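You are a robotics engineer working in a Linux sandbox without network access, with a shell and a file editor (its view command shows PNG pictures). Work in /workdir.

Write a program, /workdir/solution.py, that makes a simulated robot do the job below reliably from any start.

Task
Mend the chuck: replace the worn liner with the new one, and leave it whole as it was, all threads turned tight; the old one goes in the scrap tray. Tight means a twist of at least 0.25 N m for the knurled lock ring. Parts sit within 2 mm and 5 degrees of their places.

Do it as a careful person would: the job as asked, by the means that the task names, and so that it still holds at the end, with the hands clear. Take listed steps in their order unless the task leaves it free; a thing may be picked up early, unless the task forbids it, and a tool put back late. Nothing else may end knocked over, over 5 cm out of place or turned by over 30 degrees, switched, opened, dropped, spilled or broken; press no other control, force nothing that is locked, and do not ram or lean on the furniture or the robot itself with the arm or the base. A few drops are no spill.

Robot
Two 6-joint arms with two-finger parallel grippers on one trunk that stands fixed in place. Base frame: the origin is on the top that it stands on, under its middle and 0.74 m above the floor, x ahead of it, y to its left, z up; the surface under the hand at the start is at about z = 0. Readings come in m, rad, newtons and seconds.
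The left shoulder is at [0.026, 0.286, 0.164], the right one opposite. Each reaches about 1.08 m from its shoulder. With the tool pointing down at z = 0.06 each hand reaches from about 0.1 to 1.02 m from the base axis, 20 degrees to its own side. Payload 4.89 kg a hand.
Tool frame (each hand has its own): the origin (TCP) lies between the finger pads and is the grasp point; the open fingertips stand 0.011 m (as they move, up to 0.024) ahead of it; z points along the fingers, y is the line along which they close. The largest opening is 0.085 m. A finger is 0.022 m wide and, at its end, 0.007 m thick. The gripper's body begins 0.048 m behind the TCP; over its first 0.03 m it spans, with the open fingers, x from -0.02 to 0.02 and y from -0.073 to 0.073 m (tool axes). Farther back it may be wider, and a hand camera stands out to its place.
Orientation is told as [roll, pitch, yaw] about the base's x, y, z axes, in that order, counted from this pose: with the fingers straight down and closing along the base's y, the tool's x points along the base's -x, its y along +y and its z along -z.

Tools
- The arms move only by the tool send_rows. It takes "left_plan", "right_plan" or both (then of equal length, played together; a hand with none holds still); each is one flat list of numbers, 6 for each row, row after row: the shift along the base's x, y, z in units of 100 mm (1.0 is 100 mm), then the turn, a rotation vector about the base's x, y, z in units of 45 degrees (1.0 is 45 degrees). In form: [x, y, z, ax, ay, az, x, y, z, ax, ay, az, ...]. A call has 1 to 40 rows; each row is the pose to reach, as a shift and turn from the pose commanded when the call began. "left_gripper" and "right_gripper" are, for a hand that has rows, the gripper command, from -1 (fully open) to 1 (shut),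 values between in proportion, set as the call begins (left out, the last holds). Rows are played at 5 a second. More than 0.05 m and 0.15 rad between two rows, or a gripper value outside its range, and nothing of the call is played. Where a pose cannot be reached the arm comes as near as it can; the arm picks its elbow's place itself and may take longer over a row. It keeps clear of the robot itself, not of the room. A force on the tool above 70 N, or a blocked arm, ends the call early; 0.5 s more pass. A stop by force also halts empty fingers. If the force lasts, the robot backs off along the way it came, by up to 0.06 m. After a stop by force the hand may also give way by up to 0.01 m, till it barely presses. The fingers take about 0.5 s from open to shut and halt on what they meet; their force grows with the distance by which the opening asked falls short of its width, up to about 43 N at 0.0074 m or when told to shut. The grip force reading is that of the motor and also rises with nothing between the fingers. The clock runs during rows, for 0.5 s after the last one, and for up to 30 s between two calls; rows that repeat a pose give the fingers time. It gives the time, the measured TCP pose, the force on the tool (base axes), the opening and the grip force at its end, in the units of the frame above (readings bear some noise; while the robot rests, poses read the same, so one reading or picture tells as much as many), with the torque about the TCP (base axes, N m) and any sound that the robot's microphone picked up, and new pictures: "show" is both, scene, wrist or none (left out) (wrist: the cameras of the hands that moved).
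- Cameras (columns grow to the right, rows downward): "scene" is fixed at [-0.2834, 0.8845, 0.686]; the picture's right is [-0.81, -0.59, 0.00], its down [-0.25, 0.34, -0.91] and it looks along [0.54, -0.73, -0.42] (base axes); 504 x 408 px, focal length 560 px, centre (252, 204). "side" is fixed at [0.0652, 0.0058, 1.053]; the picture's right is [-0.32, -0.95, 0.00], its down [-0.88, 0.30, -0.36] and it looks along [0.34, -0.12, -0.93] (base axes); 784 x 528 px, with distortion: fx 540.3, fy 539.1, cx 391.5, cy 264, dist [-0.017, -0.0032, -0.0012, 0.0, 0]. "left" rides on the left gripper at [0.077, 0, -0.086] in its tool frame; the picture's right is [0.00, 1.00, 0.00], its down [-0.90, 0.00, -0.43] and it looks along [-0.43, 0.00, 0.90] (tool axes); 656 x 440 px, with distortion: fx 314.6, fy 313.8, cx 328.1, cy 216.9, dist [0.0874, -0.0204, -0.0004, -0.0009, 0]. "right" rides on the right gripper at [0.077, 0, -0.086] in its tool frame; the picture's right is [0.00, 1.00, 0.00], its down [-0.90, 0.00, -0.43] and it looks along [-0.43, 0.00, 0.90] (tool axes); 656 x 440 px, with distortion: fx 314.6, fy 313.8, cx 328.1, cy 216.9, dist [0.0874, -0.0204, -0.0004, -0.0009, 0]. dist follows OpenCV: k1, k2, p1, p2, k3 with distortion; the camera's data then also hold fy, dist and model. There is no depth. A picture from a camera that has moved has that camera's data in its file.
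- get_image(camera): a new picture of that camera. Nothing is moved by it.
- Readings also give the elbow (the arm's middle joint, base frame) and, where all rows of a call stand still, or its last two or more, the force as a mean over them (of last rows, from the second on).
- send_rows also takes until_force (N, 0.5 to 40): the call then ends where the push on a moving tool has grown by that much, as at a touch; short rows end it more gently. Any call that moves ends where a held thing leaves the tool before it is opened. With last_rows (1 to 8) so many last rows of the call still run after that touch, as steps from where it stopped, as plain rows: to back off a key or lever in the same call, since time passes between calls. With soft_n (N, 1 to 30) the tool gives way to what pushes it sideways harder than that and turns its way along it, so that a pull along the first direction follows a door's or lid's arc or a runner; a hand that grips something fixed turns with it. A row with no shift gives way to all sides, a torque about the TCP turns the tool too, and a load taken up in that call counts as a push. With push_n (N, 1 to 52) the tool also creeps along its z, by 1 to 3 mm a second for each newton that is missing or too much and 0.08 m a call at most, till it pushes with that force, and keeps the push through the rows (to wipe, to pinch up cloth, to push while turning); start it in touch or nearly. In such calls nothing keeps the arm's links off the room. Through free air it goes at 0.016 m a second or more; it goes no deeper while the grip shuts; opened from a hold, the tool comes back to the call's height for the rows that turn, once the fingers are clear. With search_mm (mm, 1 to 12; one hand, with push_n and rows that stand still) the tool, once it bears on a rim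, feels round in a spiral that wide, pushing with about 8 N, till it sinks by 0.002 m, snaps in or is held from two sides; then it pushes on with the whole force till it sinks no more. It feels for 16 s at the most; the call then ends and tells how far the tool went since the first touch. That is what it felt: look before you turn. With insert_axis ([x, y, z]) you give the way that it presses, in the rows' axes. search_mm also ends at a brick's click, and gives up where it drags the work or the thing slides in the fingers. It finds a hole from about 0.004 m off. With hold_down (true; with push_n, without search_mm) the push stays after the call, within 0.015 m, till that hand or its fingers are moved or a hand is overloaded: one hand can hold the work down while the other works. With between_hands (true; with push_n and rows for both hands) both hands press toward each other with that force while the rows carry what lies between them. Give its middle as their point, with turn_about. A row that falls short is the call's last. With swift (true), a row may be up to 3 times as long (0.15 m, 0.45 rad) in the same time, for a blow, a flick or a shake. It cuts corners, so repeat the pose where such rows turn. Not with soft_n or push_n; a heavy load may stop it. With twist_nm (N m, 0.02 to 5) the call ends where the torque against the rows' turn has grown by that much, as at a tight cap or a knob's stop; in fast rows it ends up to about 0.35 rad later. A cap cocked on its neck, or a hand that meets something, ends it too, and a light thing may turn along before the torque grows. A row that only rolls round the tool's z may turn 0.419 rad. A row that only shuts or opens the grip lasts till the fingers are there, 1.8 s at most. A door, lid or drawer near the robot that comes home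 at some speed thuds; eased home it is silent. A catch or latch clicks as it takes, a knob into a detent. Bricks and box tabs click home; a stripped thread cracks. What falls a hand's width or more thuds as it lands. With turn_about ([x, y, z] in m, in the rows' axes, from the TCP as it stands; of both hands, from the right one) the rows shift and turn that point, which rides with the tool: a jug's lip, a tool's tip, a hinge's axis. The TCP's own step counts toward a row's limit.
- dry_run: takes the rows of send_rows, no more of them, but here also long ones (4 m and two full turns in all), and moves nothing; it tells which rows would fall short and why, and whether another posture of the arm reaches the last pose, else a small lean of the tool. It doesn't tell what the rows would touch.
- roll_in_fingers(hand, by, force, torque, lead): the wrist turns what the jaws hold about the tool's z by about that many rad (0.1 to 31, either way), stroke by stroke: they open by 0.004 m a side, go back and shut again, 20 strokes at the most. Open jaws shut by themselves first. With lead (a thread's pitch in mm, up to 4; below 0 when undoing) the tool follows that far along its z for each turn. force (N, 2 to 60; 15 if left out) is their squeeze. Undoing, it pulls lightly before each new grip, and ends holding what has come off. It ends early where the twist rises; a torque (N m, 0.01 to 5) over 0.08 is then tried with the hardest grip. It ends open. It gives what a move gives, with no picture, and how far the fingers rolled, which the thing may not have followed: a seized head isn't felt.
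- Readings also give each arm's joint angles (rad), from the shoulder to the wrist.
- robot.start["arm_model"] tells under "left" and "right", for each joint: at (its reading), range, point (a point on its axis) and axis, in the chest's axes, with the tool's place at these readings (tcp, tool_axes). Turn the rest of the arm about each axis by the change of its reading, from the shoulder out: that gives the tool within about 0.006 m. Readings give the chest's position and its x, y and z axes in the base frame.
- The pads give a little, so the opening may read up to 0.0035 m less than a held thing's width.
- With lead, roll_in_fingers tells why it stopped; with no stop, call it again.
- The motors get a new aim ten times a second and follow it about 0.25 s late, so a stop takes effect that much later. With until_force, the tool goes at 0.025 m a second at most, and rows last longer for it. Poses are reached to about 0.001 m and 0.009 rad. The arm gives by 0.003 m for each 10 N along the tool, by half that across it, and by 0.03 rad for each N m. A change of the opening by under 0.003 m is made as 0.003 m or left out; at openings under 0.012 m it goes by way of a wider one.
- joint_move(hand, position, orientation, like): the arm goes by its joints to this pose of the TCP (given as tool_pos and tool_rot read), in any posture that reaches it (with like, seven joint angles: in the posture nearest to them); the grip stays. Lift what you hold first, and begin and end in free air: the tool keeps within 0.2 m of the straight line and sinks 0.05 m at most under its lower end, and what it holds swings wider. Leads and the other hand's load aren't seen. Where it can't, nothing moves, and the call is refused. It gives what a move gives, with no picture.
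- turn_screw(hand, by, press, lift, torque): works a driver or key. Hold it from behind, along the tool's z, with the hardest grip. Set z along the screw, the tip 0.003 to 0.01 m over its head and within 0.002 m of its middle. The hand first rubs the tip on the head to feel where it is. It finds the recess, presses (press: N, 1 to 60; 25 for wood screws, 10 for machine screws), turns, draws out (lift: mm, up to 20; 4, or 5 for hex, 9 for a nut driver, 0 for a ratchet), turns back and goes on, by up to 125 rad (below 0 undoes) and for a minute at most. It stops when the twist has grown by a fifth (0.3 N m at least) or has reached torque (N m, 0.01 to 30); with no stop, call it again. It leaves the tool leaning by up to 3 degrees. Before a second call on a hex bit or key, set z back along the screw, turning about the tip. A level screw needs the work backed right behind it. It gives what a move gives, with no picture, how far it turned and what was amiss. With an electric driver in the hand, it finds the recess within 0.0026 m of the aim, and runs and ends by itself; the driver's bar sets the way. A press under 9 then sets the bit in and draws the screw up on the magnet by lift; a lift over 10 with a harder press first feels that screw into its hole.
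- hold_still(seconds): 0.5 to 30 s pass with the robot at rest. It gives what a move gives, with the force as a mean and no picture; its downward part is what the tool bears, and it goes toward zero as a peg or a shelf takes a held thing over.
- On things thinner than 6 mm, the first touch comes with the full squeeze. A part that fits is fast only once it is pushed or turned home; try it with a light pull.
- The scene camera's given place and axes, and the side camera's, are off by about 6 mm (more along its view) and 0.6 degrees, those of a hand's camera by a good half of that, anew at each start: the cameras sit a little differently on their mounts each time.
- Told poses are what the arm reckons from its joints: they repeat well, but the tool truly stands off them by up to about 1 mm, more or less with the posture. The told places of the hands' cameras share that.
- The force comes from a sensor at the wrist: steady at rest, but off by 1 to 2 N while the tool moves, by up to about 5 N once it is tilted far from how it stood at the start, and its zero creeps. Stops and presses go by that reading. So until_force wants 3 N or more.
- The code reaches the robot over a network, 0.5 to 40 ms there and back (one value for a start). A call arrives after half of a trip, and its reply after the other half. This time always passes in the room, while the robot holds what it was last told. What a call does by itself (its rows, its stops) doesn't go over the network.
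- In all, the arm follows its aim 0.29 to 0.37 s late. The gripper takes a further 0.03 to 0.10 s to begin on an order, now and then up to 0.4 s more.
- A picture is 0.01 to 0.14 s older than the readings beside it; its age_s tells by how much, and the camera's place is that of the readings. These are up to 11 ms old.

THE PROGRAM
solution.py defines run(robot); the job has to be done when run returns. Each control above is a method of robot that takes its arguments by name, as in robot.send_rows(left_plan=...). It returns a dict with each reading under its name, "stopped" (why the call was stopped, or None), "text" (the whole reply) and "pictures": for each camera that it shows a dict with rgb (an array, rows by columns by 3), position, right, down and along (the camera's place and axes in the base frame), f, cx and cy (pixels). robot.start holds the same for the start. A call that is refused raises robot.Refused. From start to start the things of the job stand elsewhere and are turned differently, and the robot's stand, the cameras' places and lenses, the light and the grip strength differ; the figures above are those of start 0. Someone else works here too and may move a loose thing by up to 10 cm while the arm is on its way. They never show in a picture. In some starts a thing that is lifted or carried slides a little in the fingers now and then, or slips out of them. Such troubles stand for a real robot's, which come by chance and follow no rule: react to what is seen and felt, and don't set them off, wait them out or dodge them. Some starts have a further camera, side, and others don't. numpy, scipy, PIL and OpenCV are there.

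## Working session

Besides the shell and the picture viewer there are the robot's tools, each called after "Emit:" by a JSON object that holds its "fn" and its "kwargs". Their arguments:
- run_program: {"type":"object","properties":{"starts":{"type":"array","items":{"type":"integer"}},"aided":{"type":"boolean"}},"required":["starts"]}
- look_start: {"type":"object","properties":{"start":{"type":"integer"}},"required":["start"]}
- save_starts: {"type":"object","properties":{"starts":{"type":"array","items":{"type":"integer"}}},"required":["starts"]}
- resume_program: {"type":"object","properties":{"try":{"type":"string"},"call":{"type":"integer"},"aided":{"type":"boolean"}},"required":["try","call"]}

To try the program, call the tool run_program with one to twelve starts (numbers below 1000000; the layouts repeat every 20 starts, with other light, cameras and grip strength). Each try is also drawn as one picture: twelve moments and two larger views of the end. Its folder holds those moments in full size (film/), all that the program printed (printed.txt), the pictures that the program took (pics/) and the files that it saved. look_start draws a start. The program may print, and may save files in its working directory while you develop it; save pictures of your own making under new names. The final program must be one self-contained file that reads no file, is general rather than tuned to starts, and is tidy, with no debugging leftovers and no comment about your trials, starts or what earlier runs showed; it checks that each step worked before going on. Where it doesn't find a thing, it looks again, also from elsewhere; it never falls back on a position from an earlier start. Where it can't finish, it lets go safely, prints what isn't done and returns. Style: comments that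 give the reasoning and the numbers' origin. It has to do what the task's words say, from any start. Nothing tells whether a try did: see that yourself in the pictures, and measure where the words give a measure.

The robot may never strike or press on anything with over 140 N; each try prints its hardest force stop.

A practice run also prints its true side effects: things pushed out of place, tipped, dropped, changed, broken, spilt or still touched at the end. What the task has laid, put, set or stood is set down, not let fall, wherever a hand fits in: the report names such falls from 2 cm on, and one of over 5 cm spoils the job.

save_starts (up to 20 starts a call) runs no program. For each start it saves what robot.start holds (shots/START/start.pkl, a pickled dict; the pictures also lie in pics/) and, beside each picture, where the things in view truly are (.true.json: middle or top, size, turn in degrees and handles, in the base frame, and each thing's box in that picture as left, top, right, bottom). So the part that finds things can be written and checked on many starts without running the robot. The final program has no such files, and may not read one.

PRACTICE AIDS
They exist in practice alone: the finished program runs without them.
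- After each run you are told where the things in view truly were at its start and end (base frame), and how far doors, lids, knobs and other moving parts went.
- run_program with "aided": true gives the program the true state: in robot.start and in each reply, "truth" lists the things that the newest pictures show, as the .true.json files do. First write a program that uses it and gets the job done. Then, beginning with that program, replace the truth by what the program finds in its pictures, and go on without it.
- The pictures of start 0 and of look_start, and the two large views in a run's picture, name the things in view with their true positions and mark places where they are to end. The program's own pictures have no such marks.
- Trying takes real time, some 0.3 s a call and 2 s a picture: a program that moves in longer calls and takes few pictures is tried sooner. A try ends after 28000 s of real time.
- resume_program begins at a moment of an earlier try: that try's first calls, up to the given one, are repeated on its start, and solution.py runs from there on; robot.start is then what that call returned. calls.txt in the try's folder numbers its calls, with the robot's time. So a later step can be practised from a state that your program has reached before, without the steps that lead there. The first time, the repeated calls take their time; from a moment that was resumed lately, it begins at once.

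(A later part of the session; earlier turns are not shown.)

```bash
cd /workdir && wc -l src/*.py && cat mk.sh && python an.py 062
```

```text
  286 src/a_see.py
   78 src/b_room.py
  228 src/c_plan.py
  581 src/d_job.py
    9 src/x1.py
   22 src/x2.py
   32 src/xlib.py
   83 src/z_dbg.py
 1319 total
#!/bin/bash
cd /workdir; cat src/a_see.py src/b_room.py src/c_plan.py src/d_job.py > sol.py
if [ "$1" = final ]; then cp sol.py solution.py; else cat sol.py src/z_dbg.py $1 > solution.py; fi
python -m py_compile solution.py
===== runs/062_start20 Done: . | calls 317 shots 82 real 906
   212.3 #73 fit [shot23,shot24] collar ([ 0.3603 -0.0494 0.0767] tilt 6.0 m 0.85) line 0.85 cover 0.82 ERR [ 0.3 0.6 -2.3] true tilt 0
   217.5 #77 fit [shot25] collar ([ 0.3602 -0.0494 0.0768] tilt 6.3 m 0.81) line 0.81 cover 0.84 ERR [ 0.2 0.6 -2.2] true tilt 0
   220.3 #79 fit [shot26] collar ([ 0.3604 -0.0495 0.0766] tilt 5.8 m 0.61) line 0.61 cover 0.86 ERR [ 0.4 0.5 -2.4] true tilt 0
   293.2 #131 fit [shot41] worn liner ([ 0.2622 -0.2639 0.015 ] tilt 1.3 m 0.46) line 0.46 cover 0.70 ERR [ 0.2 0.1 -1. ] true tilt 0
   332.4 #166 fit [shot52] new liner ([ 0.3564 -0.0491 0.081 ] tilt 7.6 m 0.71) line 0.71 cover 0.93 ERR [-3.6 0.9 3. ] true tilt 13
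   378.0 #208 fit [shot63,shot64] collar ([ 0.3619 -0.0497 0.0764] tilt 6.9 m 0.86) line 0.86 cover 0.80 ERR [ 1.9 0.3 -2.6] true tilt 0
   seq: <> #34 lock #66 collar <> #105 worn #139 new #176 collar #208 lock #309 worn | dry fails 0
===== runs/062_start22 Done: . | calls 349 shots 89 real 1010
   304.0 #137 fit [shot41] worn liner ([ 0.2948 -0.2218 0.0154] tilt 1.2 m 0.47) line 0.47 cover 0.80 ERR [ 1.8 0.2 -1.6] true tilt 0
   335.3 #158 fit [shot46] new liner ([0.2427 0.1178 0.0111] tilt 0.5 m 0.00) line 0.00 cover 0.00 ERR [-60.3 -49.2 -0.9] true tilt 0
   335.3 #158 < still_there False
   368.8 #190 fit [shot57] new liner ([ 0.3075 -0.0496 0.0736] tilt 2.6 m 0.58) line 0.58 cover 0.90 ERR [-2.5 1.4 1.6] true tilt 1
   seq: <> #34 lock #71 collar <> #111 worn #145 new <> #198 collar #231 lock <> #341 worn | dry fails 0
===== runs/062_start23 Done: . | calls 345 shots 90 real 981
   291.1 #135 fit [shot41] worn liner ([ 0.3423 -0.0692 0.0156] tilt 0.5 m 0.40) line 0.40 cover 0.79 ERR [ 1.3 -0.2 -1.4] true tilt 0
   330.3 #170 fit [shot52] new liner ([0.3539 0.0997 0.082 ] tilt 19.2 m 0.58) line 0.58 cover 0.77 ERR [-7.1 -0.3 4. ] true tilt 14
   339.9 #180 < lies_right False
   367.1 #205 fit [shot61,shot62] new liner ([0.3602 0.0999 0.0706] tilt 5.3 m 0.75) line 0.75 cover 0.84 ERR [ 0.2 -0.1 0.6] true tilt 0
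   seq: <> #34 lock #71 collar #109 worn #143 new #205 collar #238 lock #337 worn | dry fails 0
===== runs/062_start25 Done: . | calls 437 shots 105 real 1060
   208.4 #76 fit [shot23,shot24] collar ([ 0.2111 -0.0001 0.0768] tilt 5.4 m 0.79) line 0.79 cover 0.80 ERR [ 1.1 -0.1 -2.2] true tilt 0
   216.2 #82 fit [shot26] collar ([ 0.2117 -0.0002 0.0761] tilt 5.0 m 0.60) line 0.60 cover 0.88 ERR [ 1.7 -0.2 -2.9] true tilt 0
   267.6 #117 fit [shot34,shot35] worn liner ([ 0.2116 -0.0009 0.0665] tilt 1.7 m 0.74) line 0.74 cover 0.83 ERR [ 1.6 -0.9 -3.5] true tilt 0
   292.5 #135 fit [shot41] worn liner ([ 0.1923 -0.198 0.0159] tilt 0.5 m 0.48) line 0.48 cover 0.75 ERR [ 0.3 -1. -1.1] true tilt 0
   331.7 #186 < choose None
   331.7 #186 < lay False
   354.0 #212 < lies_right False
   379.4 #232 fit [shot61] new liner ([0.2067 0. 0.0805] tilt 3.6 m 0.69) line 0.69 cover 0.96 ERR [-3.3 0. 2.5] true tilt 8
   381.2 #234 < lay False
   388.3 #242 fit [shot65] new liner ([ 0.2066 -0.0004 0.0801] tilt 7.3 m 0.70) line 0.70 cover 0.94 ERR [-3.4 0.6 2.1] true tilt 11
   397.2 #252 < lies_right False
   seq: <> #34 lock #69 collar <> #110 worn #143 new <> #281 collar <> #317 lock <> <> #429 worn | dry fails 32
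===== runs/062_start27 Done: . | calls 345 shots 87 real 995
   289.3 #129 fit [shot41] worn liner ([ 0.1638 -0.0648 0.0178] tilt 4.9 m 0.27) line 0.27 cover 0.61 ERR [ 0.8 0.2 -0.2] true tilt 0
   296.6 #137 fit [shot42,shot43] worn liner ([ 0.1652 -0.0645 0.0139] tilt 2.5 m 0.79) line 0.79 cover 0.60 ERR [ 2.2 0.5 -2.1] true tilt 0
   317.9 #153 move left [ 0.0624 0.1485 0.0642 -0.002 0.002 -0.002 ] -> [ 0.0618 0.1487 0.0633 -0.002 0.002 -0.002 ] F [-0.2 -0.1 -0.4] False stopped in row 2 (left hand): the he
   320.5 #155 < check_hold False hold [-0.0003 0. -0.0227] lean 0.003 mis [ 0.0008 0. -0.0001]
   320.5 #155 < lift False
   361.0 #193 fit [shot58,shot59] new liner ([0.2605 0.1 0.0698] tilt 5.8 m 0.71) line 0.71 cover 0.84 ERR [ 0.5 0. -0.2] true tilt 0
   seq: <> #34 lock #69 collar #104 worn #137 new #193 collar #226 lock #337 worn | dry fails 0
===== runs/062_start30 Done: . | calls 327 shots 84 real 982
   225.3 #76 fit [shot23,shot24] collar ([0.3117 0.0999 0.0769] tilt 6.5 m 0.85) line 0.85 cover 0.83 ERR [ 1.7 -0.1 -2.1] true tilt 0
   230.6 #80 fit [shot25] collar ([0.3114 0.0997 0.077 ] tilt 6.4 m 0.84) line 0.84 cover 0.83 ERR [ 1.4 -0.3 -2. ] true tilt 0
   233.4 #82 fit [shot26] collar ([0.3116 0.0997 0.0769] tilt 6.8 m 0.65) line 0.65 cover 0.86 ERR [ 1.6 -0.3 -2.1] true tilt 0
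   298.6 #132 fit [shot41] worn liner ([ 0.2739 -0.0665 0.0154] tilt 1.1 m 0.41) line 0.41 cover 0.77 ERR [ 0.9 -0.5 -0.6] true tilt 0
   343.9 #174 fit [shot53,shot54] new liner ([0.3103 0.1001 0.0704] tilt 5.2 m 0.73) line 0.73 cover 0.83 ERR [0.3 0.1 0.4] true tilt 0
   392.1 #214 fit [shot65,shot66] collar ([0.312 0.1003 0.0772] tilt 5.6 m 0.86) line 0.86 cover 0.82 ERR [ 2. 0.3 -1.8] true tilt 0
   seq: <> #34 lock #69 collar #106 worn #140 new #174 collar #214 lock #319 worn | dry fails 0
===== runs/062_start33 Done: . | calls 465 shots 114 real 1107
   290.4 #130 fit [shot41] worn liner ([ 0.1805 -0.0527 0.0147] tilt 1.4 m 0.33) line 0.33 cover 0.70 ERR [ 0.5 1.3 -1.3] true tilt 0
   315.0 #166 move left [0.0483 0.1808 0.0367 0. 0. 0. ] -> [0.0483 0.1811 0.0409 0.002 0. 0.003 ] F [-0.2 -0.4 0.1] False
   336.2 #211 fit [shot51] new liner ([-0.0377 0.2198 0.0118] tilt 1.0 m 0.93) line 0.93 cover 0.93 ERR [ 1.3 1.8 -0.2] true tilt 0
   339.0 #213 fit [shot52] new liner ([-0.0378 0.2199 0.0111] tilt 0.2 m 0.94) line 0.94 cover 0.94 ERR [ 1.2 1.9 -0.9] true tilt 0
   351.8 #222 fit [shot56] new liner ([0.4497 0.1807 0.0426] tilt 0.3 m 0.79) line 0.79 cover 0.94 ERR [ 1.7 1.7 -1.4] true tilt 1
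   365.2 #235 < lies_right False
   386.8 #253 fit [shot66] new liner ([0.3022 0.1003 0.0853] tilt 15.7 m 0.82) line 0.82 cover 0.68 ERR [-8.8 1.3 6.3] true tilt 15
   396.2 #263 < lies_right False
   426.4 #291 < lies_right False
   447.1 #310 fit [shot82] new liner ([0.3076 0.1011 0.0784] tilt 5.0 m 0.69) line 0.69 cover 0.89 ERR [-3.4 1.1 3.4] true tilt 1
   seq: <> #34 lock #67 collar #104 worn #138 new #318 collar #357 lock #457 worn | dry fails 42
===== runs/062_start34 Done: . | calls 522 shots 132 real 1212
   288.1 #134 fit [shot41] worn liner ([ 0.2951 -0.0903 0.0157] tilt 0.6 m 0.43) line 0.43 cover 0.79 ERR [ 1.1 0.7 -1.3] true tilt 0
   326.1 #169 fit [shot52] new liner ([0.3531 0.1 0.0826] tilt 20.4 m 0.65) line 0.65 cover 0.73 ERR [-7.9 -0. 4.6] true tilt 15
   335.1 #179 < lies_right False
   356.2 #198 fit [shot60] new liner ([0.3558 0.0998 0.0805] tilt 10.8 m 0.63) line 0.63 cover 0.82 ERR [-5.2 0.8 2.5] true tilt 14
   360.4 #202 fit [shot61] new liner ([0.3522 0.1004 0.1126] tilt 16.4 m 0.68) line 0.68 cover 0.63 ERR [-7.8 0.4 3.6] true tilt 19
   360.4 #202 < lay False
   364.3 #205 fit [shot62] new liner ([0.4561 0.3294 0.1193] tilt 38.1 m 0.73) line 0.73 cover 0.68 ERR [-0.9 0.4 6.3] true tilt 36
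   364.3 #205 < lay False
   367.2 #208 fit [shot63] new liner ([0.3613 0.3703 0.1277] tilt 3.7 m 0.73) line 0.73 cover 0.61 ERR [4.3 0.3 7.7] true tilt 74
   371.6 #210 fit [shot64] new liner ([0.3602 0.3703 0.0485] tilt 4.4 m 0.71) line 0.72 cover 0.60 ERR [5.2 0.3 8.5] true tilt 74
   374.7 #213 fit [shot65] new liner ([0.3578 0.3699 0.0293] tilt 2.1 m 0.69) line 0.69 cover 0.65 ERR [3.8 0.9 5.3] true tilt 77
   376.5 #214 < lay False
   380.5 #217 fit [shot66] new liner ([0.5204 0.334 0.2546] tilt 2.8 m 0.73) line 0.76 cover 0.57 ERR [4.4 0. 5.6] true tilt 80
   390.0 #219 fit [shot67] new liner ([0.52 0.335 0.0497] tilt 3.2 m 0.71) line 0.75 cover 0.57 ERR [4. 0. 6.7] true tilt 80
   395.3 #224 fit [shot68] new liner ([0.522 0.3348 0.0304] tilt 9.0 m 0.53) line 0.63 cover 0.50 ERR [ 5. -0.2 6.4] true tilt 86
   397.1 #225 < lay False
   400.6 #228 fit [shot69] new liner ([0.4239 0.4003 0.2584] tilt 1.8 m 0.55) line 0.66 cover 0.50 ERR [4.9 0.3 4.4] true tilt 92
   410.1 #230 fit [shot70] new liner ([0.4249 0.4004 0.051 ] tilt 1.6 m 0.56) line 0.66 cover 0.51 ERR [4.9 0.4 5. ] true tilt 92
   415.6 #235 fit [shot71] new liner ([0.4225 0.3996 0.0256] tilt 6.1 m 0.62) line 0.62 cover 0.61 ERR [2.5 0.6 2.6] true tilt 90
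   424.1 #243 < lies_right False
   437.2 #256 move left [0.4653 0.3297 0.1699 0. 1.1 0. ] -> [ 0.4234 0.3904 0.1692 -0.002 -0.117 -0.004 ] F [-0.1 0.4 0. ] False stopped in row 7 (left hand): the held thing lef
   439.7 #258 < check_hold False hold [-0.0011 0.0003 -0.011 ] lean -1.258 mis 0.0
   439.7 #258 < lay False
   443.1 #264 fit [shot77,shot78] new liner ([0.4236 0.3907 0.012 ] tilt 0.0 m 0.00) line 0.00 cover 0.00 ERR [200.6 -8.3 0. ] true tilt 0
   443.1 #264 < inspect None
   490.1 #332 < lies_right False
   534.9 #371 fit [shot102] collar ([0.2195 0.0554 0.0071] tilt 1.0 m 0.00) line 0.00 cover 0.00 ERR [-18.5 -70.6 -0.9] true tilt 0
   534.9 #371 < still_there False
   seq: <> #34 lock #70 collar #108 worn #142 new #360 collar #408 lock #514 worn | dry fails 33
===== runs/062_start35 Done: . | calls 338 shots 89 real 950
   215.2 #72 fit [shot23,shot24] collar ([0.361 0.0495 0.0765] tilt 8.8 m 0.84) line 0.84 cover 0.82 ERR [ 1. -0.5 -2.5] true tilt 0
   222.0 #76 fit [shot25] collar ([0.3602 0.0498 0.078 ] tilt 8.1 m 0.67) line 0.67 cover 0.80 ERR [ 0.2 -0.2 -1. ] true tilt 0
   224.8 #78 fit [shot26] collar ([0.3605 0.0503 0.0769] tilt 6.2 m 0.57) line 0.57 cover 0.89 ERR [ 0.5 0.3 -2.1] true tilt 0
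   305.1 #144 fit [shot46] new liner ([0.2309 0.191 0.0113] tilt 1.0 m 0.00) line 0.00 cover 0.00 ERR [65.9 34. -0.7] true tilt 0
   305.1 #144 < still_there False
   395.8 #226 fit [shot70,shot71] collar ([0.3609 0.05 0.0772] tilt 6.9 m 0.84) line 0.84 cover 0.81 ERR [ 0.9 -0. -1.8] true tilt 0
   seq: <> #34 lock #65 collar #101 worn #133 new #185 collar #226 lock #330 worn | dry fails 0
===== runs/062_start36 Done: . | calls 322 shots 82 real 970
   seq: <> #34 lock #67 collar <> #107 worn #141 new #174 collar #206 lock <> <> #314 worn | dry fails 0
===== runs/062_start39 Done: . | calls 350 shots 86 real 965
   212.4 #75 fit [shot23,shot24] collar ([ 0.2102 -0.0004 0.0764] tilt 7.5 m 0.85) line 0.85 cover 0.81 ERR [ 0.2 -0.4 -2.6] true tilt 0
   217.5 #79 fit [shot25] collar ([ 0.2104 -0.0006 0.0767] tilt 7.6 m 0.81) line 0.81 cover 0.83 ERR [ 0.4 -0.6 -2.3] true tilt 0
   220.2 #81 fit [shot26] collar ([ 0.2102 -0.0007 0.0767] tilt 8.1 m 0.66) line 0.66 cover 0.85 ERR [ 0.2 -0.7 -2.3] true tilt 0
   298.2 #137 move right [ 0.1752 -0.2161 0.0397 0. 0. 0. ] -> [ 0.1751 -0.2158 0.0461 0. -0.005 0.002 ] F [-0.3 -0.1 0.8] False
   298.2 #138 fit [shot41] worn liner ([ 0.1755 -0.2162 0.0182] tilt 1.6 m 0.44) line 0.44 cover 0.75 ERR [ 0.5 -0.2 -1.8] true tilt 1
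   346.9 #175 fit [shot52] new liner ([ 0.2037 -0.0003 0.085 ] tilt 14.5 m 0.63) line 0.63 cover 0.90 ERR [-6.3 -0.3 5. ] true tilt 11
   356.0 #185 fit [shot53,shot54] new liner ([ 0.2087 -0. 0.0714] tilt 4.8 m 0.72) line 0.72 cover 0.85 ERR [-1.3 -0. 1.4] true tilt 0
   405.9 #221 fit [shot63,shot64] collar ([ 0.2101 -0.001 0.0772] tilt 6.3 m 0.86) line 0.86 cover 0.81 ERR [ 0.1 -0. -1.8] true tilt 0
   seq: <> #34 lock #68 collar <> #112 worn #146 new <> #185 collar <> #221 lock <> <> #342 worn | dry fails 3
===== runs/062_start51 Done: . | calls 375 shots 93 real 1073
   219.4 #74 fit [shot23,shot24] collar ([0.2121 0.1005 0.0756] tilt 9.3 m 0.79) line 0.79 cover 0.81 ERR [ 2.1 0.5 -3.4] true tilt 0
   225.9 #78 fit [shot25] collar ([0.2113 0.1006 0.0773] tilt 8.4 m 0.72) line 0.72 cover 0.77 ERR [ 1.3 0.6 -1.7] true tilt 0
   228.7 #80 fit [shot26] collar ([0.2125 0.1018 0.0759] tilt 6.2 m 0.48) line 0.48 cover 0.88 ERR [ 2.5 1.8 -3.1] true tilt 0
   294.4 #126 fit [shot40] worn liner ([ 0.1322 -0.0957 0.046 ] tilt 2.0 m 0.59) line 0.59 cover 0.85 ERR [ 2.2 0.3 -2. ] true tilt 0
   300.4 #131 fit [shot41] worn liner ([ 0.1312 -0.0959 0.0149] tilt 0.7 m 0.32) line 0.32 cover 0.73 ERR [ 1.2 0.1 -1.1] true tilt 0
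   349.5 #201 < lies_right False
   seq: <> #34 lock #67 collar #105 worn #139 new #229 collar #261 lock #367 worn | dry fails 27
```

```bash
cd /workdir && cat src/d_job.py
```

```text
# ---------------------------------------------------------------- the job

YAWS = np.arange(-7, 8) * 0.4
LEAN_MIN, LEAN_MAX = -0.45, 1.1
LEANS = (0.0, 0.3, -0.3, 0.45, -0.45)
LOOK_DISTANCE = 0.11
APPROACH = 0.045
HOVER = 0.03
TOUCH = 4
SURVEY = (((0.30, 0.25, 0.40), 0.3), ((0.40, 0.0, 0.40), 0.3), ((0.22, 0.1, 0.38), 0.44))
FARTHER = (((0.30, -0.05, 0.40), 0.0), ((0.58, -0.05, 0.40), 0.3), ((0.55, 0.25, 0.40), 0.3),
           ((0.42, 0.45, 0.40), 0.44))
ORIENTATIONS = [turn(UP * way) @ turn([0, tilt, 0])
                for tilt, ways in ((0, 1), (np.pi, 1), (0.6, 4), (np.pi / 2, 8))
                for way in np.arange(ways) * 2 * np.pi / ways]
NUDGES = np.array([[0, 0, 0], [0, 0, 0], [1, 0, 0], [-1, 0, 0], [0, 1, 0], [0, -1, 0]]) * 0.001
ATTEMPTS = 14
TWIST, LAST_TWIST = 0.45, 0.75
PITCH = 2.0
THREAD = 26
SWING = 2.7
BACK_OFF = 3.0
PRESS = 0.005
FIRM = 0.049
ASIDE, IN_TRAY, ON_CHUCK = "aside", "in the scrap tray", "on the chuck"


def wide_for(part):
    return 2 * part.radius + 0.016


def lowest_tcp(floor, opening, pitch):
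    """The TCP's height at which a corner of the fingertips, 0.022 m wide, touches the floor."""
    return floor + fingertips(opening) * np.cos(pitch) + 0.011 * abs(np.sin(pitch))


def lean_of(axis, pose):
    """The angle about the closing line from the hand's back direction to a part's axis."""
    ahead, _, back = axis @ hand_axes(pose)
    return np.arctan2(ahead, back)


def righting(part, lean):
    """The hand's pitch that stands a part, held at that lean, most nearly upright, and the tilt that remains."""
    if part is WORN or abs(lean) < 0.03:   # scrap may lie any way up
        return 0.0, 0.0
    pitches = np.arange(LEAN_MIN, LEAN_MAX + 0.005, 0.01)
    tilts = np.arccos(np.cos(pitches + lean))
    return pitches[tilts.argmin()], tilts.min()


class Job:
    def __init__(self, robot):
        self.robot, self.hands, self.room = robot, Hands(robot), Room()
        self.chucks = {}     # the chuck's place as each arm reckons it
        self.held = None     # the part in the fingers,
        self.hold = None     # its middle in the hand's axes,
        self.lean = 0.0      # its lean against the hand,
        self.misread = 0.0   # and by how much the camera misjudges that middle
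        self.fallen = set()  # parts that slipped out and have not been set down since
        self.whim = 0.0      # how far chance may overrule the costs, so as not to repeat what has failed
        self.dice = np.random.default_rng(0)

    # ---- getting about

    def route(self, goal):
        """Up, across and down, just high enough to clear everything on the way."""
        start, end = self.hands.pose, goal.copy()
        start[2] = end[2] = max(start[2], end[2])
        columns, load, margin = self.room.columns(self.held), None, 0.015
        if self.held:
            load, margin = (*self.hold, 0.02), 0.025
        count = 2 + int(np.linalg.norm((end - start)[:2]) / 0.02 + abs(end - start)[3:].max() / 0.3)
        balls = [self.hands.balls(pose, self.hands.opening, load) for pose in np.linspace(start, end, count)]
        lift = max(0, *(max(lift_needed(b, columns, margin), 0.05 - (b[:, 2] - b[:, 3]).min()) for b in balls))
        return [raised(start, lift), raised(end, lift), goal]

    def travel(self, goal):
        return self.hands.move(*self.route(goal))

    def go_over_chuck(self):
        return self.travel(aimed(self.room.chuck, 0.19))

    def go_home(self):
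        if self.room.chuck is not None and self.hands.pose[2] < 0.3:
            self.go_over_chuck()
        self.travel(aimed((0.38, 0.5 * SIDES[self.hands.side], 0.38), 0))

    def change_hands(self):
        self.go_home()
        self.hands.side = "left" if self.hands.side == "right" else "right"
        self.room.chuck = self.chucks.get(self.hands.side, self.room.chuck)

    def choose(self, options, opening, part=None, at_chuck=False, way_in=lambda pose: pose):
        """The cheapest of the (cost, pose) options that is clear of all things and in reach, or None."""
        columns, clear = self.room.columns(part, at_chuck), []
        for cost, pose in options:
            balls = np.vstack([self.hands.balls(p, opening) for p in (pose, way_in(pose))])
            if lift_needed(balls, columns, 0.002) <= 0:
                cramped = lift_needed(balls, columns, 0.012) > 0
                clear.append((cost + 0.5 * cramped + self.whim * self.dice.random(), pose))
        for _, pose in sorted(clear, key=lambda option: option[0]):
            if self.hands.reaches(self.route(way_in(pose)) + [pose]):
                return pose
        return None

    def go_above(self, point):
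        """Bring a hand, for choice the one on that side, to where it sees the point well."""
        if not self.room.on_chuck(point) and point[1] * SIDES[self.hands.side] < -0.1:
            self.change_hands()
        options = [(0.2 * abs(yaw) + 3 * abs(lean), aimed(point, LOOK_DISTANCE, lean, yaw))
                   for yaw in YAWS[1::2] for lean in LEANS[:3]]
        for _ in SIDES:
            if np.linalg.norm((self.hands.pose[:3] - point)[:2]) > 0.12:
                self.go_over_chuck()
            pose = self.choose(options, self.hands.opening)
            if pose is not None and self.travel(pose):
                return True
            self.change_hands()
        return False

    def overviews(self, views):
        """Pictures from high above the bench, by the hand at work."""
        for (x, y, z), lean in views:
            if self.room.chuck is not None and self.hands.pose[2] < 0.3:
                self.go_over_chuck()
            self.travel(aimed((x, y * SIDES[self.hands.side], z), 0, lean))
            yield self.hands.shot()

    def search(self):
        """Ever more overviews, in the end also from the other hand."""
        for _ in SIDES:
            yield from self.overviews(SURVEY + FARTHER)
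            self.change_hands()

    # ---- finding things

    def survey(self):
        """Find the leaflet, the chuck and the free bench, and calibrate both cameras at the lock ring."""
        hands, room = self.hands, self.room
        for hands.side in SIDES:
            hands.move(raised(hands.pose, max(0, 0.38 - hands.pose[2])))
            self.go_home()
        shots = []
        for first in (True, False):
            own = list(self.overviews(SURVEY))
            if first and not self.sight_chuck(own):
                own += self.overviews(FARTHER)
                if not self.sight_chuck(own):
                    raise Unfinished("I cannot find the chuck")
            self.calibrate()
            for shot in own:
                shot.remount(hands.mounts[hands.side])
            shots += own
            if first:
                self.change_hands()
        room.leaflet = fit_leaflet(shots)
        for shot in shots:
            self.notice_tray(shot)
        liner = self.sight(shots, NEW, NEW.half)
        if liner:
            room.parts[NEW] = liner
        room.map_bench(shots)
        for part in (COLLAR, WORN):
            room.parts[part] = Pose(room.seat(part), np.eye(3))

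    def sight(self, shots, part, height):
        """The best match for the part standing upright at that height, or None."""
        poses = [fit([shot], part, [Pose(place, np.eye(3))], (0.01, 0.01, 0.002), (0.01, 0.01))
                 for shot in shots for place in spot(shot, part, height, self.room.lookalikes(part))]
        return max((pose for pose in poses if pose.match > 0.5), key=lambda pose: pose.match, default=None)

    def sight_chuck(self, shots):
        self.room.leaflet = fit_leaflet(shots)
        ring = self.sight(shots, RING, RING_TIGHT)
        if ring:
            self.room.chuck, self.room.parts[RING] = ring.centre * [1, 1, 0], ring
        return ring is not None

    def calibrate(self):
        """Look at the ring from several sides, and then, knowing where it is, from between the fingers."""
        hands, room = self.hands, self.room
        for _ in range(3):
            shots = []
            for views in (((0.22, 0.0), (0.12, 1.2), (0.12, -2.4)), ((0.085, 0.0),)):
                for height, yaw in views:
                    self.travel(aimed(room.chuck, height, 0, yaw * SIDES[hands.side]))
                    shots.append(hands.shot())
                mount, ring, share = calibrate(shots, room.chuck + UP * RING_TIGHT)
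                if share < 0.5:
                    break
                room.chuck, room.parts[RING] = ring * [1, 1, 0], Pose(ring, np.eye(3))
            else:
                hands.mounts[hands.side], self.chucks[hands.side] = mount, room.chuck
                return
        raise Unfinished("the pictures of the lock ring do not agree with each other")

    def notice_tray(self, shot):
        tray = fit_tray(shot, self.room.tray, self.room.lookalikes())
        seen = tray is not None and tray.match > 0.6
        if seen:
            self.room.tray = tray
        return seen

    def notice(self, shot, but=None):
        """Keep up with the loose things in view, which someone else may have moved."""
        self.notice_tray(shot)
        for part, pose in self.room.parts.items():
            if part is not but and not self.room.on_chuck(pose.centre):
                seen = self.sight([shot], part, pose.centre[2])
                if seen and np.linalg.norm(seen.centre - pose.centre) < 0.15:
                    self.room.parts[part] = seen

    def locate_tray(self):
        def there():
            return self.go_above(self.room.tray.centre + UP * 0.05) and self.notice_tray(self.hands.shot())

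        if not (self.room.tray and there()) and not any(self.notice_tray(s) and there() for s in self.search()):
            raise Unfinished("I cannot find the scrap tray")

    def inspect(self, part, guess, axis=UP):
        """The part's pose, from two pictures taken above the guess, or None if it is not there."""
        hands, room, doubts = self.hands, self.room, 0
        for side in (1, -1, 1, -1):
            if doubts == 2 or not self.go_above(guess):
                break
            shots = [hands.shot()]
            self.notice(shots[0], part)
            sideways = np.concatenate([0.07 * hand_axes(hands.pose)[:, 1], np.zeros(3)])
            other = self.choose([(-side * way, hands.pose + way * sideways) for way in (1, -1)], hands.opening)
            self.travel(raised(hands.pose, 0.07) if other is None else other)
            shots.append(hands.shot())
            lines = []
            for shot in shots:
                places = spot(shot, part, guess[2], room.lookalikes(part))
                if places:
                    nearest = min(places, key=lambda place: np.linalg.norm(place - guess))
                    lines.append((shot.position, unit(nearest - shot.position)))
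            centre = meeting_point(lines) if len(lines) == 2 else nearest if lines else guess.copy()
            centre[2] = np.clip(centre[2], part.half, 0.11)
            if np.linalg.norm(centre - guess) > 0.03:
                guess = centre
                continue
            guesses = [Pose(guess, np.eye(3))] + [Pose(centre, axes) for axes in ORIENTATIONS]
            pose = fit(shots, part, guesses, [0.008] * 3, (0.3, 0.3), room.rim(part))
            if pose.match > 0.4:
                # A liner is alike at both ends. So is any part that is seen from above lying on its side,
                # so that it is taken to face the way it was last known to.
                if pose.axis[2] < 0 if part.soft else abs(pose.axis[2]) < 0.3 and pose.axis @ axis < -0.5:
                    pose.axes = pose.axes * [1, -1, -1]
                room.parts[part] = pose
                return pose
            doubts += 1 if lines else 2 - doubts
        return None

    def locate(self, part):
        """The part's pose: where it was last seen or, failing that, wherever a search turns it up."""
        last = self.room.parts.pop(part, None)
        pose = self.inspect(part, last.centre, last.axis) if last else None
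        tried, shots = [], self.search()
        while pose is None:
            shot = next(shots, None)
            if shot is None:
                raise Unfinished(f"I cannot find the {part.name}")
            for place in spot(shot, part, part.half, self.room.lookalikes(part)):
                if pose is None and all(np.linalg.norm(place - other) > 0.02 for other in tried):
                    tried.append(place)
                    pose = self.inspect(part, place)
        return pose

    def still_there(self, part, pose):
        seen = fit([self.hands.shot()], part, [pose], [0.003] * 3, (0.02, 0.02), self.room.rim(part))
        return seen.match > 0.35 and np.linalg.norm(seen.centre - pose.centre) < 0.004 * (1 + np.sin(pose.tilt))

    # ---- taking a part

    def grasps(self, part, pose):
        """Ways to take the part across its diameter, with their costs."""
        way = np.arctan2(pose.axis[1], pose.axis[0])
        yaws = [*YAWS, *(yaw for yaw in way + np.pi * np.arange(-2, 3) if abs(yaw) < 4 and pose.tilt > 0.15)]
        depth = min(part.depth, 0.012) if pose.tilt > 0.5 else part.depth
        floor = pose.centre[2] - standing(part, pose.tilt)
        if self.room.on_chuck(pose.centre) and part is not RING:
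            floor = max(floor, BODY_TOP)
        for yaw, pitch, shallower in product(yaws, LEANS, (0, 0.003, 0.006)):
            grasp = aimed(pose.centre, depth, pitch, yaw)
            grasp[2] = max(grasp[2], lowest_tcp(floor + 0.002, 2 * part.radius, pitch)) + shallower
            lean, skew = lean_of(pose.axis, grasp), abs(pose.axis @ hand_axes(grasp)[:, 1])
            askew = righting(part, lean)[1]
            if skew < 0.15:   # the jaws bring a part square to them from that little
                yield 0.2 * abs(yaw) + abs(pitch) + 3 * askew + 2 * min(abs(lean), 0.5) + 200 * shallower, grasp

    def pick(self, part, pose):
        hands = self.hands
        hands.grip(wide_for(part))
        grasp = self.choose(self.grasps(part, pose), wide_for(part), part, self.room.on_chuck(pose.centre),
                            lambda p: backed(p, APPROACH))
        if grasp is None:
            self.change_hands()
            return
        if not (self.travel(backed(grasp, APPROACH)) and self.still_there(part, pose)):
            return
        if hands.move(grasp, until_force=TOUCH + 1) and self.still_there(part, pose):
            hands.grip(part.squeeze)
            if self.lift(part, pose):
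                return
        hands.grip(wide_for(part))
        hands.move(backed(hands.pose, APPROACH))

    def lift(self, part, pose):
        """Raise the part just gripped, without pulling hard. True if it came along."""
        hands = self.hands
        if not hands.holding:
            return False
        start = hands.pose
        self.held, self.lean = part, lean_of(pose.axis, start)
        hold = (pose.centre - start[:3]) @ hand_axes(start) * [1, 0, 1]
        self.hold, self.misread = hold, 0.0
        del self.room.parts[part]
        if part is NEW and pose.tilt < 0.1 and not self.room.on_chuck(pose.centre):
            # Squeezed out of round, the liner fits its model up to 1 mm off; how far shows while it still stands.
            self.check_hold()
            self.hold, self.misread = hold, (hold - self.hold) * [1, 0, 1]
        for _ in range(3):
            free = hands.move(raised(start, HOVER), until_force=10)
            if not self.check_hold() or free:
                return self.held is not None
        self.held, self.room.parts[part] = None, pose
        return False

    def check_hold(self):
        """Measure how the part sits in the fingers. If it has left them, note where to look for it."""
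        hands, part = self.hands, self.held
        tcp, axes = hands.pose[:3], hand_axes(hands.pose)
        centre = tcp + axes @ self.hold
        if not hands.holding:
            centre[2] = part.seat if self.room.on_chuck(centre) else part.half
            self.held, self.room.parts[part] = None, Pose(centre, np.eye(3))
            self.fallen.add(part)
            hands.grip(wide_for(part))
            hands.move(raised(hands.pose, HOVER))
            return False
        squash = [1, min(1, hands.opening / 0.04) if part.soft else 1, 1]
        guesses = [Pose(centre - UP * slide, axes @ turn([0, self.lean + tip, 0]) * squash)
                   for slide, tip in ((0, 0), (0.008, 0), (0.016, 0), (-0.008, 0), (0.004, 0.4), (0.004, -0.4))]
        shot = hands.shot()
        pose = fit([shot], part, guesses, (0.005, 0.001, 0.008), (0.02, 0.15), self.room.rim(part))
        if pose.match > 0.35:
            self.hold, self.lean = (pose.centre - tcp) @ axes + self.misread, lean_of(pose.axis, hands.pose)
        self.notice(shot)
        return True

    # ---- setting it down

    def resting(self, foot, pitch, yaw):
        """The tool pose at which the held part stands on that point, or a fingertip touches first."""
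        part = self.held
        pose = aimed(foot + UP * standing(part, pitch + self.lean), 0, pitch, yaw)
        pose[:3] -= hand_axes(pose) @ self.hold
        floor = BODY_TOP if self.room.on_chuck(foot) and part is not RING else foot[2]
        pose[2] = max(pose[2], lowest_tcp(floor, self.hands.opening, pitch))
        return pose

    def lay(self, aim, slack):
        """Carry the held part to the point that aim() gives, and set it down within slack of upright."""
        hands, part, foot = self.hands, self.held, aim()
        at_chuck, lean = self.room.on_chuck(foot), self.lean
        best = righting(part, lean)[0]
        pitches = [best + d for d in np.arange(-5, 6) * 0.3 if abs(d) <= slack and LEAN_MIN <= best + d < LEAN_MAX + 0.01]
        options = [(0.2 * abs(yaw) + 3 * abs(pitch - best), self.resting(foot, pitch, yaw))
                   for yaw in YAWS for pitch in pitches]
        pose = self.choose(options, wide_for(part), part, at_chuck, lambda p: raised(p, HOVER))
        if pose is None:
            return False

        def as_planned():
            return self.check_hold() and abs(self.lean - lean) < 0.12 and np.linalg.norm(aim() - foot) < 0.006

        arrived = hands.move(*self.route(raised(pose, HOVER))[:2], step=0.025)
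        if not (as_planned() and arrived):
            return False
        hands.move(raised(self.resting(foot, *pose[4:]), HOVER), until_force=TOUCH)
        for nudge in NUDGES if at_chuck else NUDGES[:1]:
            if not (self.held and as_planned()):
                break
            if self.lower(foot + nudge, *pose[4:]):
                self.release()
                return True
            hands.move(raised(hands.pose, HOVER), step=0.01)
        return False

    def lower(self, foot, pitch, yaw):
        """Feel the held part down onto that point. True if it was stopped at the right height."""
        hands, lean, pose = self.hands, self.lean, self.resting(foot, pitch, yaw)
        hands.settle(raised(pose, HOVER))
        hands.move(raised(pose, -0.005), until_force=TOUCH)
        if not self.check_hold():
            return False
        if self.held is NEW and self.room.on_chuck(foot) and abs(self.lean - lean) > 0.1:
            # One side has caught on the bore's rim and the other has dipped in: the bore lies that way.
            pose[:3] += 0.0015 * np.sign(self.lean - lean) * hand_axes(pose)[:, 0]
            hands.move(raised(pose, hands.pose[2] - pose[2]))
            hands.move(raised(pose, -0.005), until_force=TOUCH)
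        # The part may have slid in the fingers just before or just after it met the ground.
        return min(abs(hands.pose[2] - p[2]) for p in (pose, self.resting(foot, pitch, yaw))) < 0.004

    def release(self):
        hands, pose = self.hands, self.hands.pose
        axes = hand_axes(pose)
        self.room.parts[self.held] = Pose(pose[:3] + axes @ self.hold, axes @ turn([0, self.lean, 0]))
        hands.grip(wide_for(self.held))
        self.fallen.discard(self.held)
        self.held = None
        hands.move(backed(pose, APPROACH), step=0.015)

    def deliver(self, goal):
        """Set the held part down at its goal or, if it is not held well enough for that, on the bench."""
        room, part = self.room, self.held
        for _ in range(3):
            if self.held and goal == ON_CHUCK and abs(self.lean) < 0.15:
                self.lay(lambda: room.seat(part) - UP * part.half, 0)
            elif self.held and goal == IN_TRAY:
                self.lay(lambda: room.tray.centre + UP * TRAY_FLOOR, np.pi)
        for slack, place in product((0.3, 0.3, np.pi), room.free_spots(part)):
            if self.held:
                self.lay(lambda: place, slack)
        if self.held:
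            raise Unfinished(f"I find no place to set the {part.name} down")

    def lies_right(self, part, pose, goal):
        room = self.room
        above = pose.centre[2] - standing(part, pose.tilt)
        if goal == IN_TRAY:
            return room.in_tray(pose.centre) and above < TRAY_FLOOR + 0.01
        if goal == ASIDE:
            return pose.tilt < 0.1 and above < 0.004
        off = pose.centre + (pose.axis - UP) * part.half - room.seat(part)
        return pose.tilt < 0.15 and np.linalg.norm(off[:2]) < 0.0025 and -0.011 < off[2] < 0.0025

    def bring(self, part, goal):
        """Take the part to its goal, until a look shows that it lies there as it should."""
        for attempt in range(ATTEMPTS):
            self.whim = np.interp(attempt, (2, 7), (0, 1))
            pose = self.locate(part)
            fell_there = part in self.fallen and goal != ASIDE and attempt < ATTEMPTS // 2
            if self.lies_right(part, pose, goal) and not fell_there:
                self.whim = 0.0
                return
            if part is RING and self.room.on_chuck(pose.centre) and pose.centre[2] < RING.seat + 0.002:
                self.unscrew(pose)
            else:
                self.pick(part, pose)
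            if self.held:
                self.deliver(goal)
        raise Unfinished(f"I cannot get the {part.name} to lie {goal}")

    # ---- the thread

    def straddle(self, ring):
        """Set the open jaws round the ring, on the chuck's axis."""
        hands, pose = self.hands, aimed(self.room.chuck, ring.centre[2] + RING.depth)
        hands.grip(wide_for(RING))
        return self.travel(raised(pose, APPROACH)) and hands.move(pose, until_force=TOUCH + 1)

    def roll(self, angle, torque):
        """Turn the ring stroke by stroke, clockwise for an angle above zero. Gives why that ended."""
        hands = self.hands
        hands.settle(aimed(self.room.chuck, hands.pose[2], 0, hands.pose[5]))
        hands.reply = self.robot.roll_in_fingers(hand=hands.side, by=angle, force=40, torque=torque,
                                                 lead=np.sign(angle) * PITCH)
        return hands.reply["stopped"] or ""

    def unscrew(self, ring):
        """Take the ring off the chuck, undoing as much of the thread as it is on."""
        hands = self.hands
        if self.straddle(ring):
            if ring.centre[2] > RING.seat - 0.002:
                hands.grip(RING.squeeze)
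            for _ in range(5):
                if hands.holding:
                    if self.lift(RING, Pose(self.room.chuck + UP * (hands.pose[2] - RING.depth), np.eye(3))):
                        return
                    if not hands.holding:
                        break
                self.roll(-THREAD, 1.0)
        hands.grip(wide_for(RING))
        hands.move(raised(hands.pose, APPROACH))

    def tighten(self):
        """Screw the ring down. True once it has taken the twist and is seen to sit as low as it did before."""
        hands = self.hands
        for _ in range(3):
            stopped = self.straddle(self.room.parts[RING]) and any("twist" in self.roll(THREAD, TWIST) for _ in range(4))
            hands.grip(wide_for(RING))
            hands.move(raised(hands.pose, APPROACH))
            ring = self.locate(RING)
            if not self.lies_right(RING, ring, ON_CHUCK):
                break
            if stopped and ring.centre[2] < RING_TIGHT + 0.0015:
                return True
        return False

    def regrip(self, wound):
        """Open round the mounted ring, and wind the wrist so far from the middle of its range."""
        hands = self.hands
        hands.grip(wide_for(RING))
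        hands.settle(aimed(self.room.chuck, RING_TIGHT + RING.depth, 0, hands.unwound + wound))

    def run_down(self):
        """Back the ring off and run it down under a push. Gives the angle gained, or None if nothing stopped it."""
        hands = self.hands
        self.regrip(-SWING)
        hands.grip(FIRM)
        hands.screw(np.linspace(0, BACK_OFF, 9)[1:], 0)
        self.regrip(SWING)
        hands.grip(FIRM)
        start = hands.pose[5]
        stopped = hands.screw(np.r_[0, 0, np.linspace(0, -2 * SWING, 37)], PRESS, twist_nm=0.4)
        return start - hands.pose[5] - BACK_OFF if "torque" in stopped else None

    def stack_is_whole(self):
        """Whether the collar's top and the new liner's inner wall show through the ring's bore."""
        self.go_over_chuck()
        shot, chuck = self.hands.shot(), self.room.chuck
        return (shot.shows(COLLAR.colour, chuck + CIRCLE * 0.017 + UP * (COLLAR.seat + COLLAR.half)).mean() > 0.15
                and shot.shows(NEW.colour, chuck + CIRCLE * 0.014 + UP * NEW.seat).mean() > 0.15)

    # ---- all of it

    def take_apart(self):
        self.bring(RING, ASIDE)
        self.bring(COLLAR, ASIDE)

    def scrap(self):
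        self.locate_tray()
        self.bring(WORN, IN_TRAY)

    def put_together(self):
        for attempt in range(3):
            if attempt:
                self.take_apart()
            for part in (NEW, COLLAR, RING):
                self.bring(part, ON_CHUCK)
            if self.stack_is_whole() and self.tighten():
                return
        raise Unfinished("the parts do not go together")

    def make_fast(self):
        if self.straddle(self.room.parts[RING]):
            self.run_down()
            for _ in range(3):
                gain = self.run_down()
                if gain is not None and gain < 0.7:
                    break
            self.regrip(0)
            self.roll(3, LAST_TWIST)
        if not self.tighten():
            raise Unfinished("the lock ring does not take the twist")

    def finish(self):
        if self.held:
            self.hands.move(raised(self.hands.pose, -self.hands.pose[2]), until_force=TOUCH)
            self.release()
        self.go_home()


def run(robot):
    job = Job(robot)
    steps = [("find the chuck", job.survey), ("take it apart", job.take_apart), ("scrap the worn liner", job.scrap),
             ("put it together with the new liner", job.put_together), ("tighten the lock ring", job.make_fast),
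             ("see that the worn liner is still in the scrap tray", job.scrap)]
    try:
        while steps:
            steps[0][1]()
            del steps[0]
        print("Done: the new liner is in, the lock ring is tight and the worn liner lies in the scrap tray.")
    except (Unfinished, robot.Refused) as reason:
        print(f"Stopped: {reason}. Not done: {'; '.join(name for name, _ in steps)}.")
    job.finish()
```

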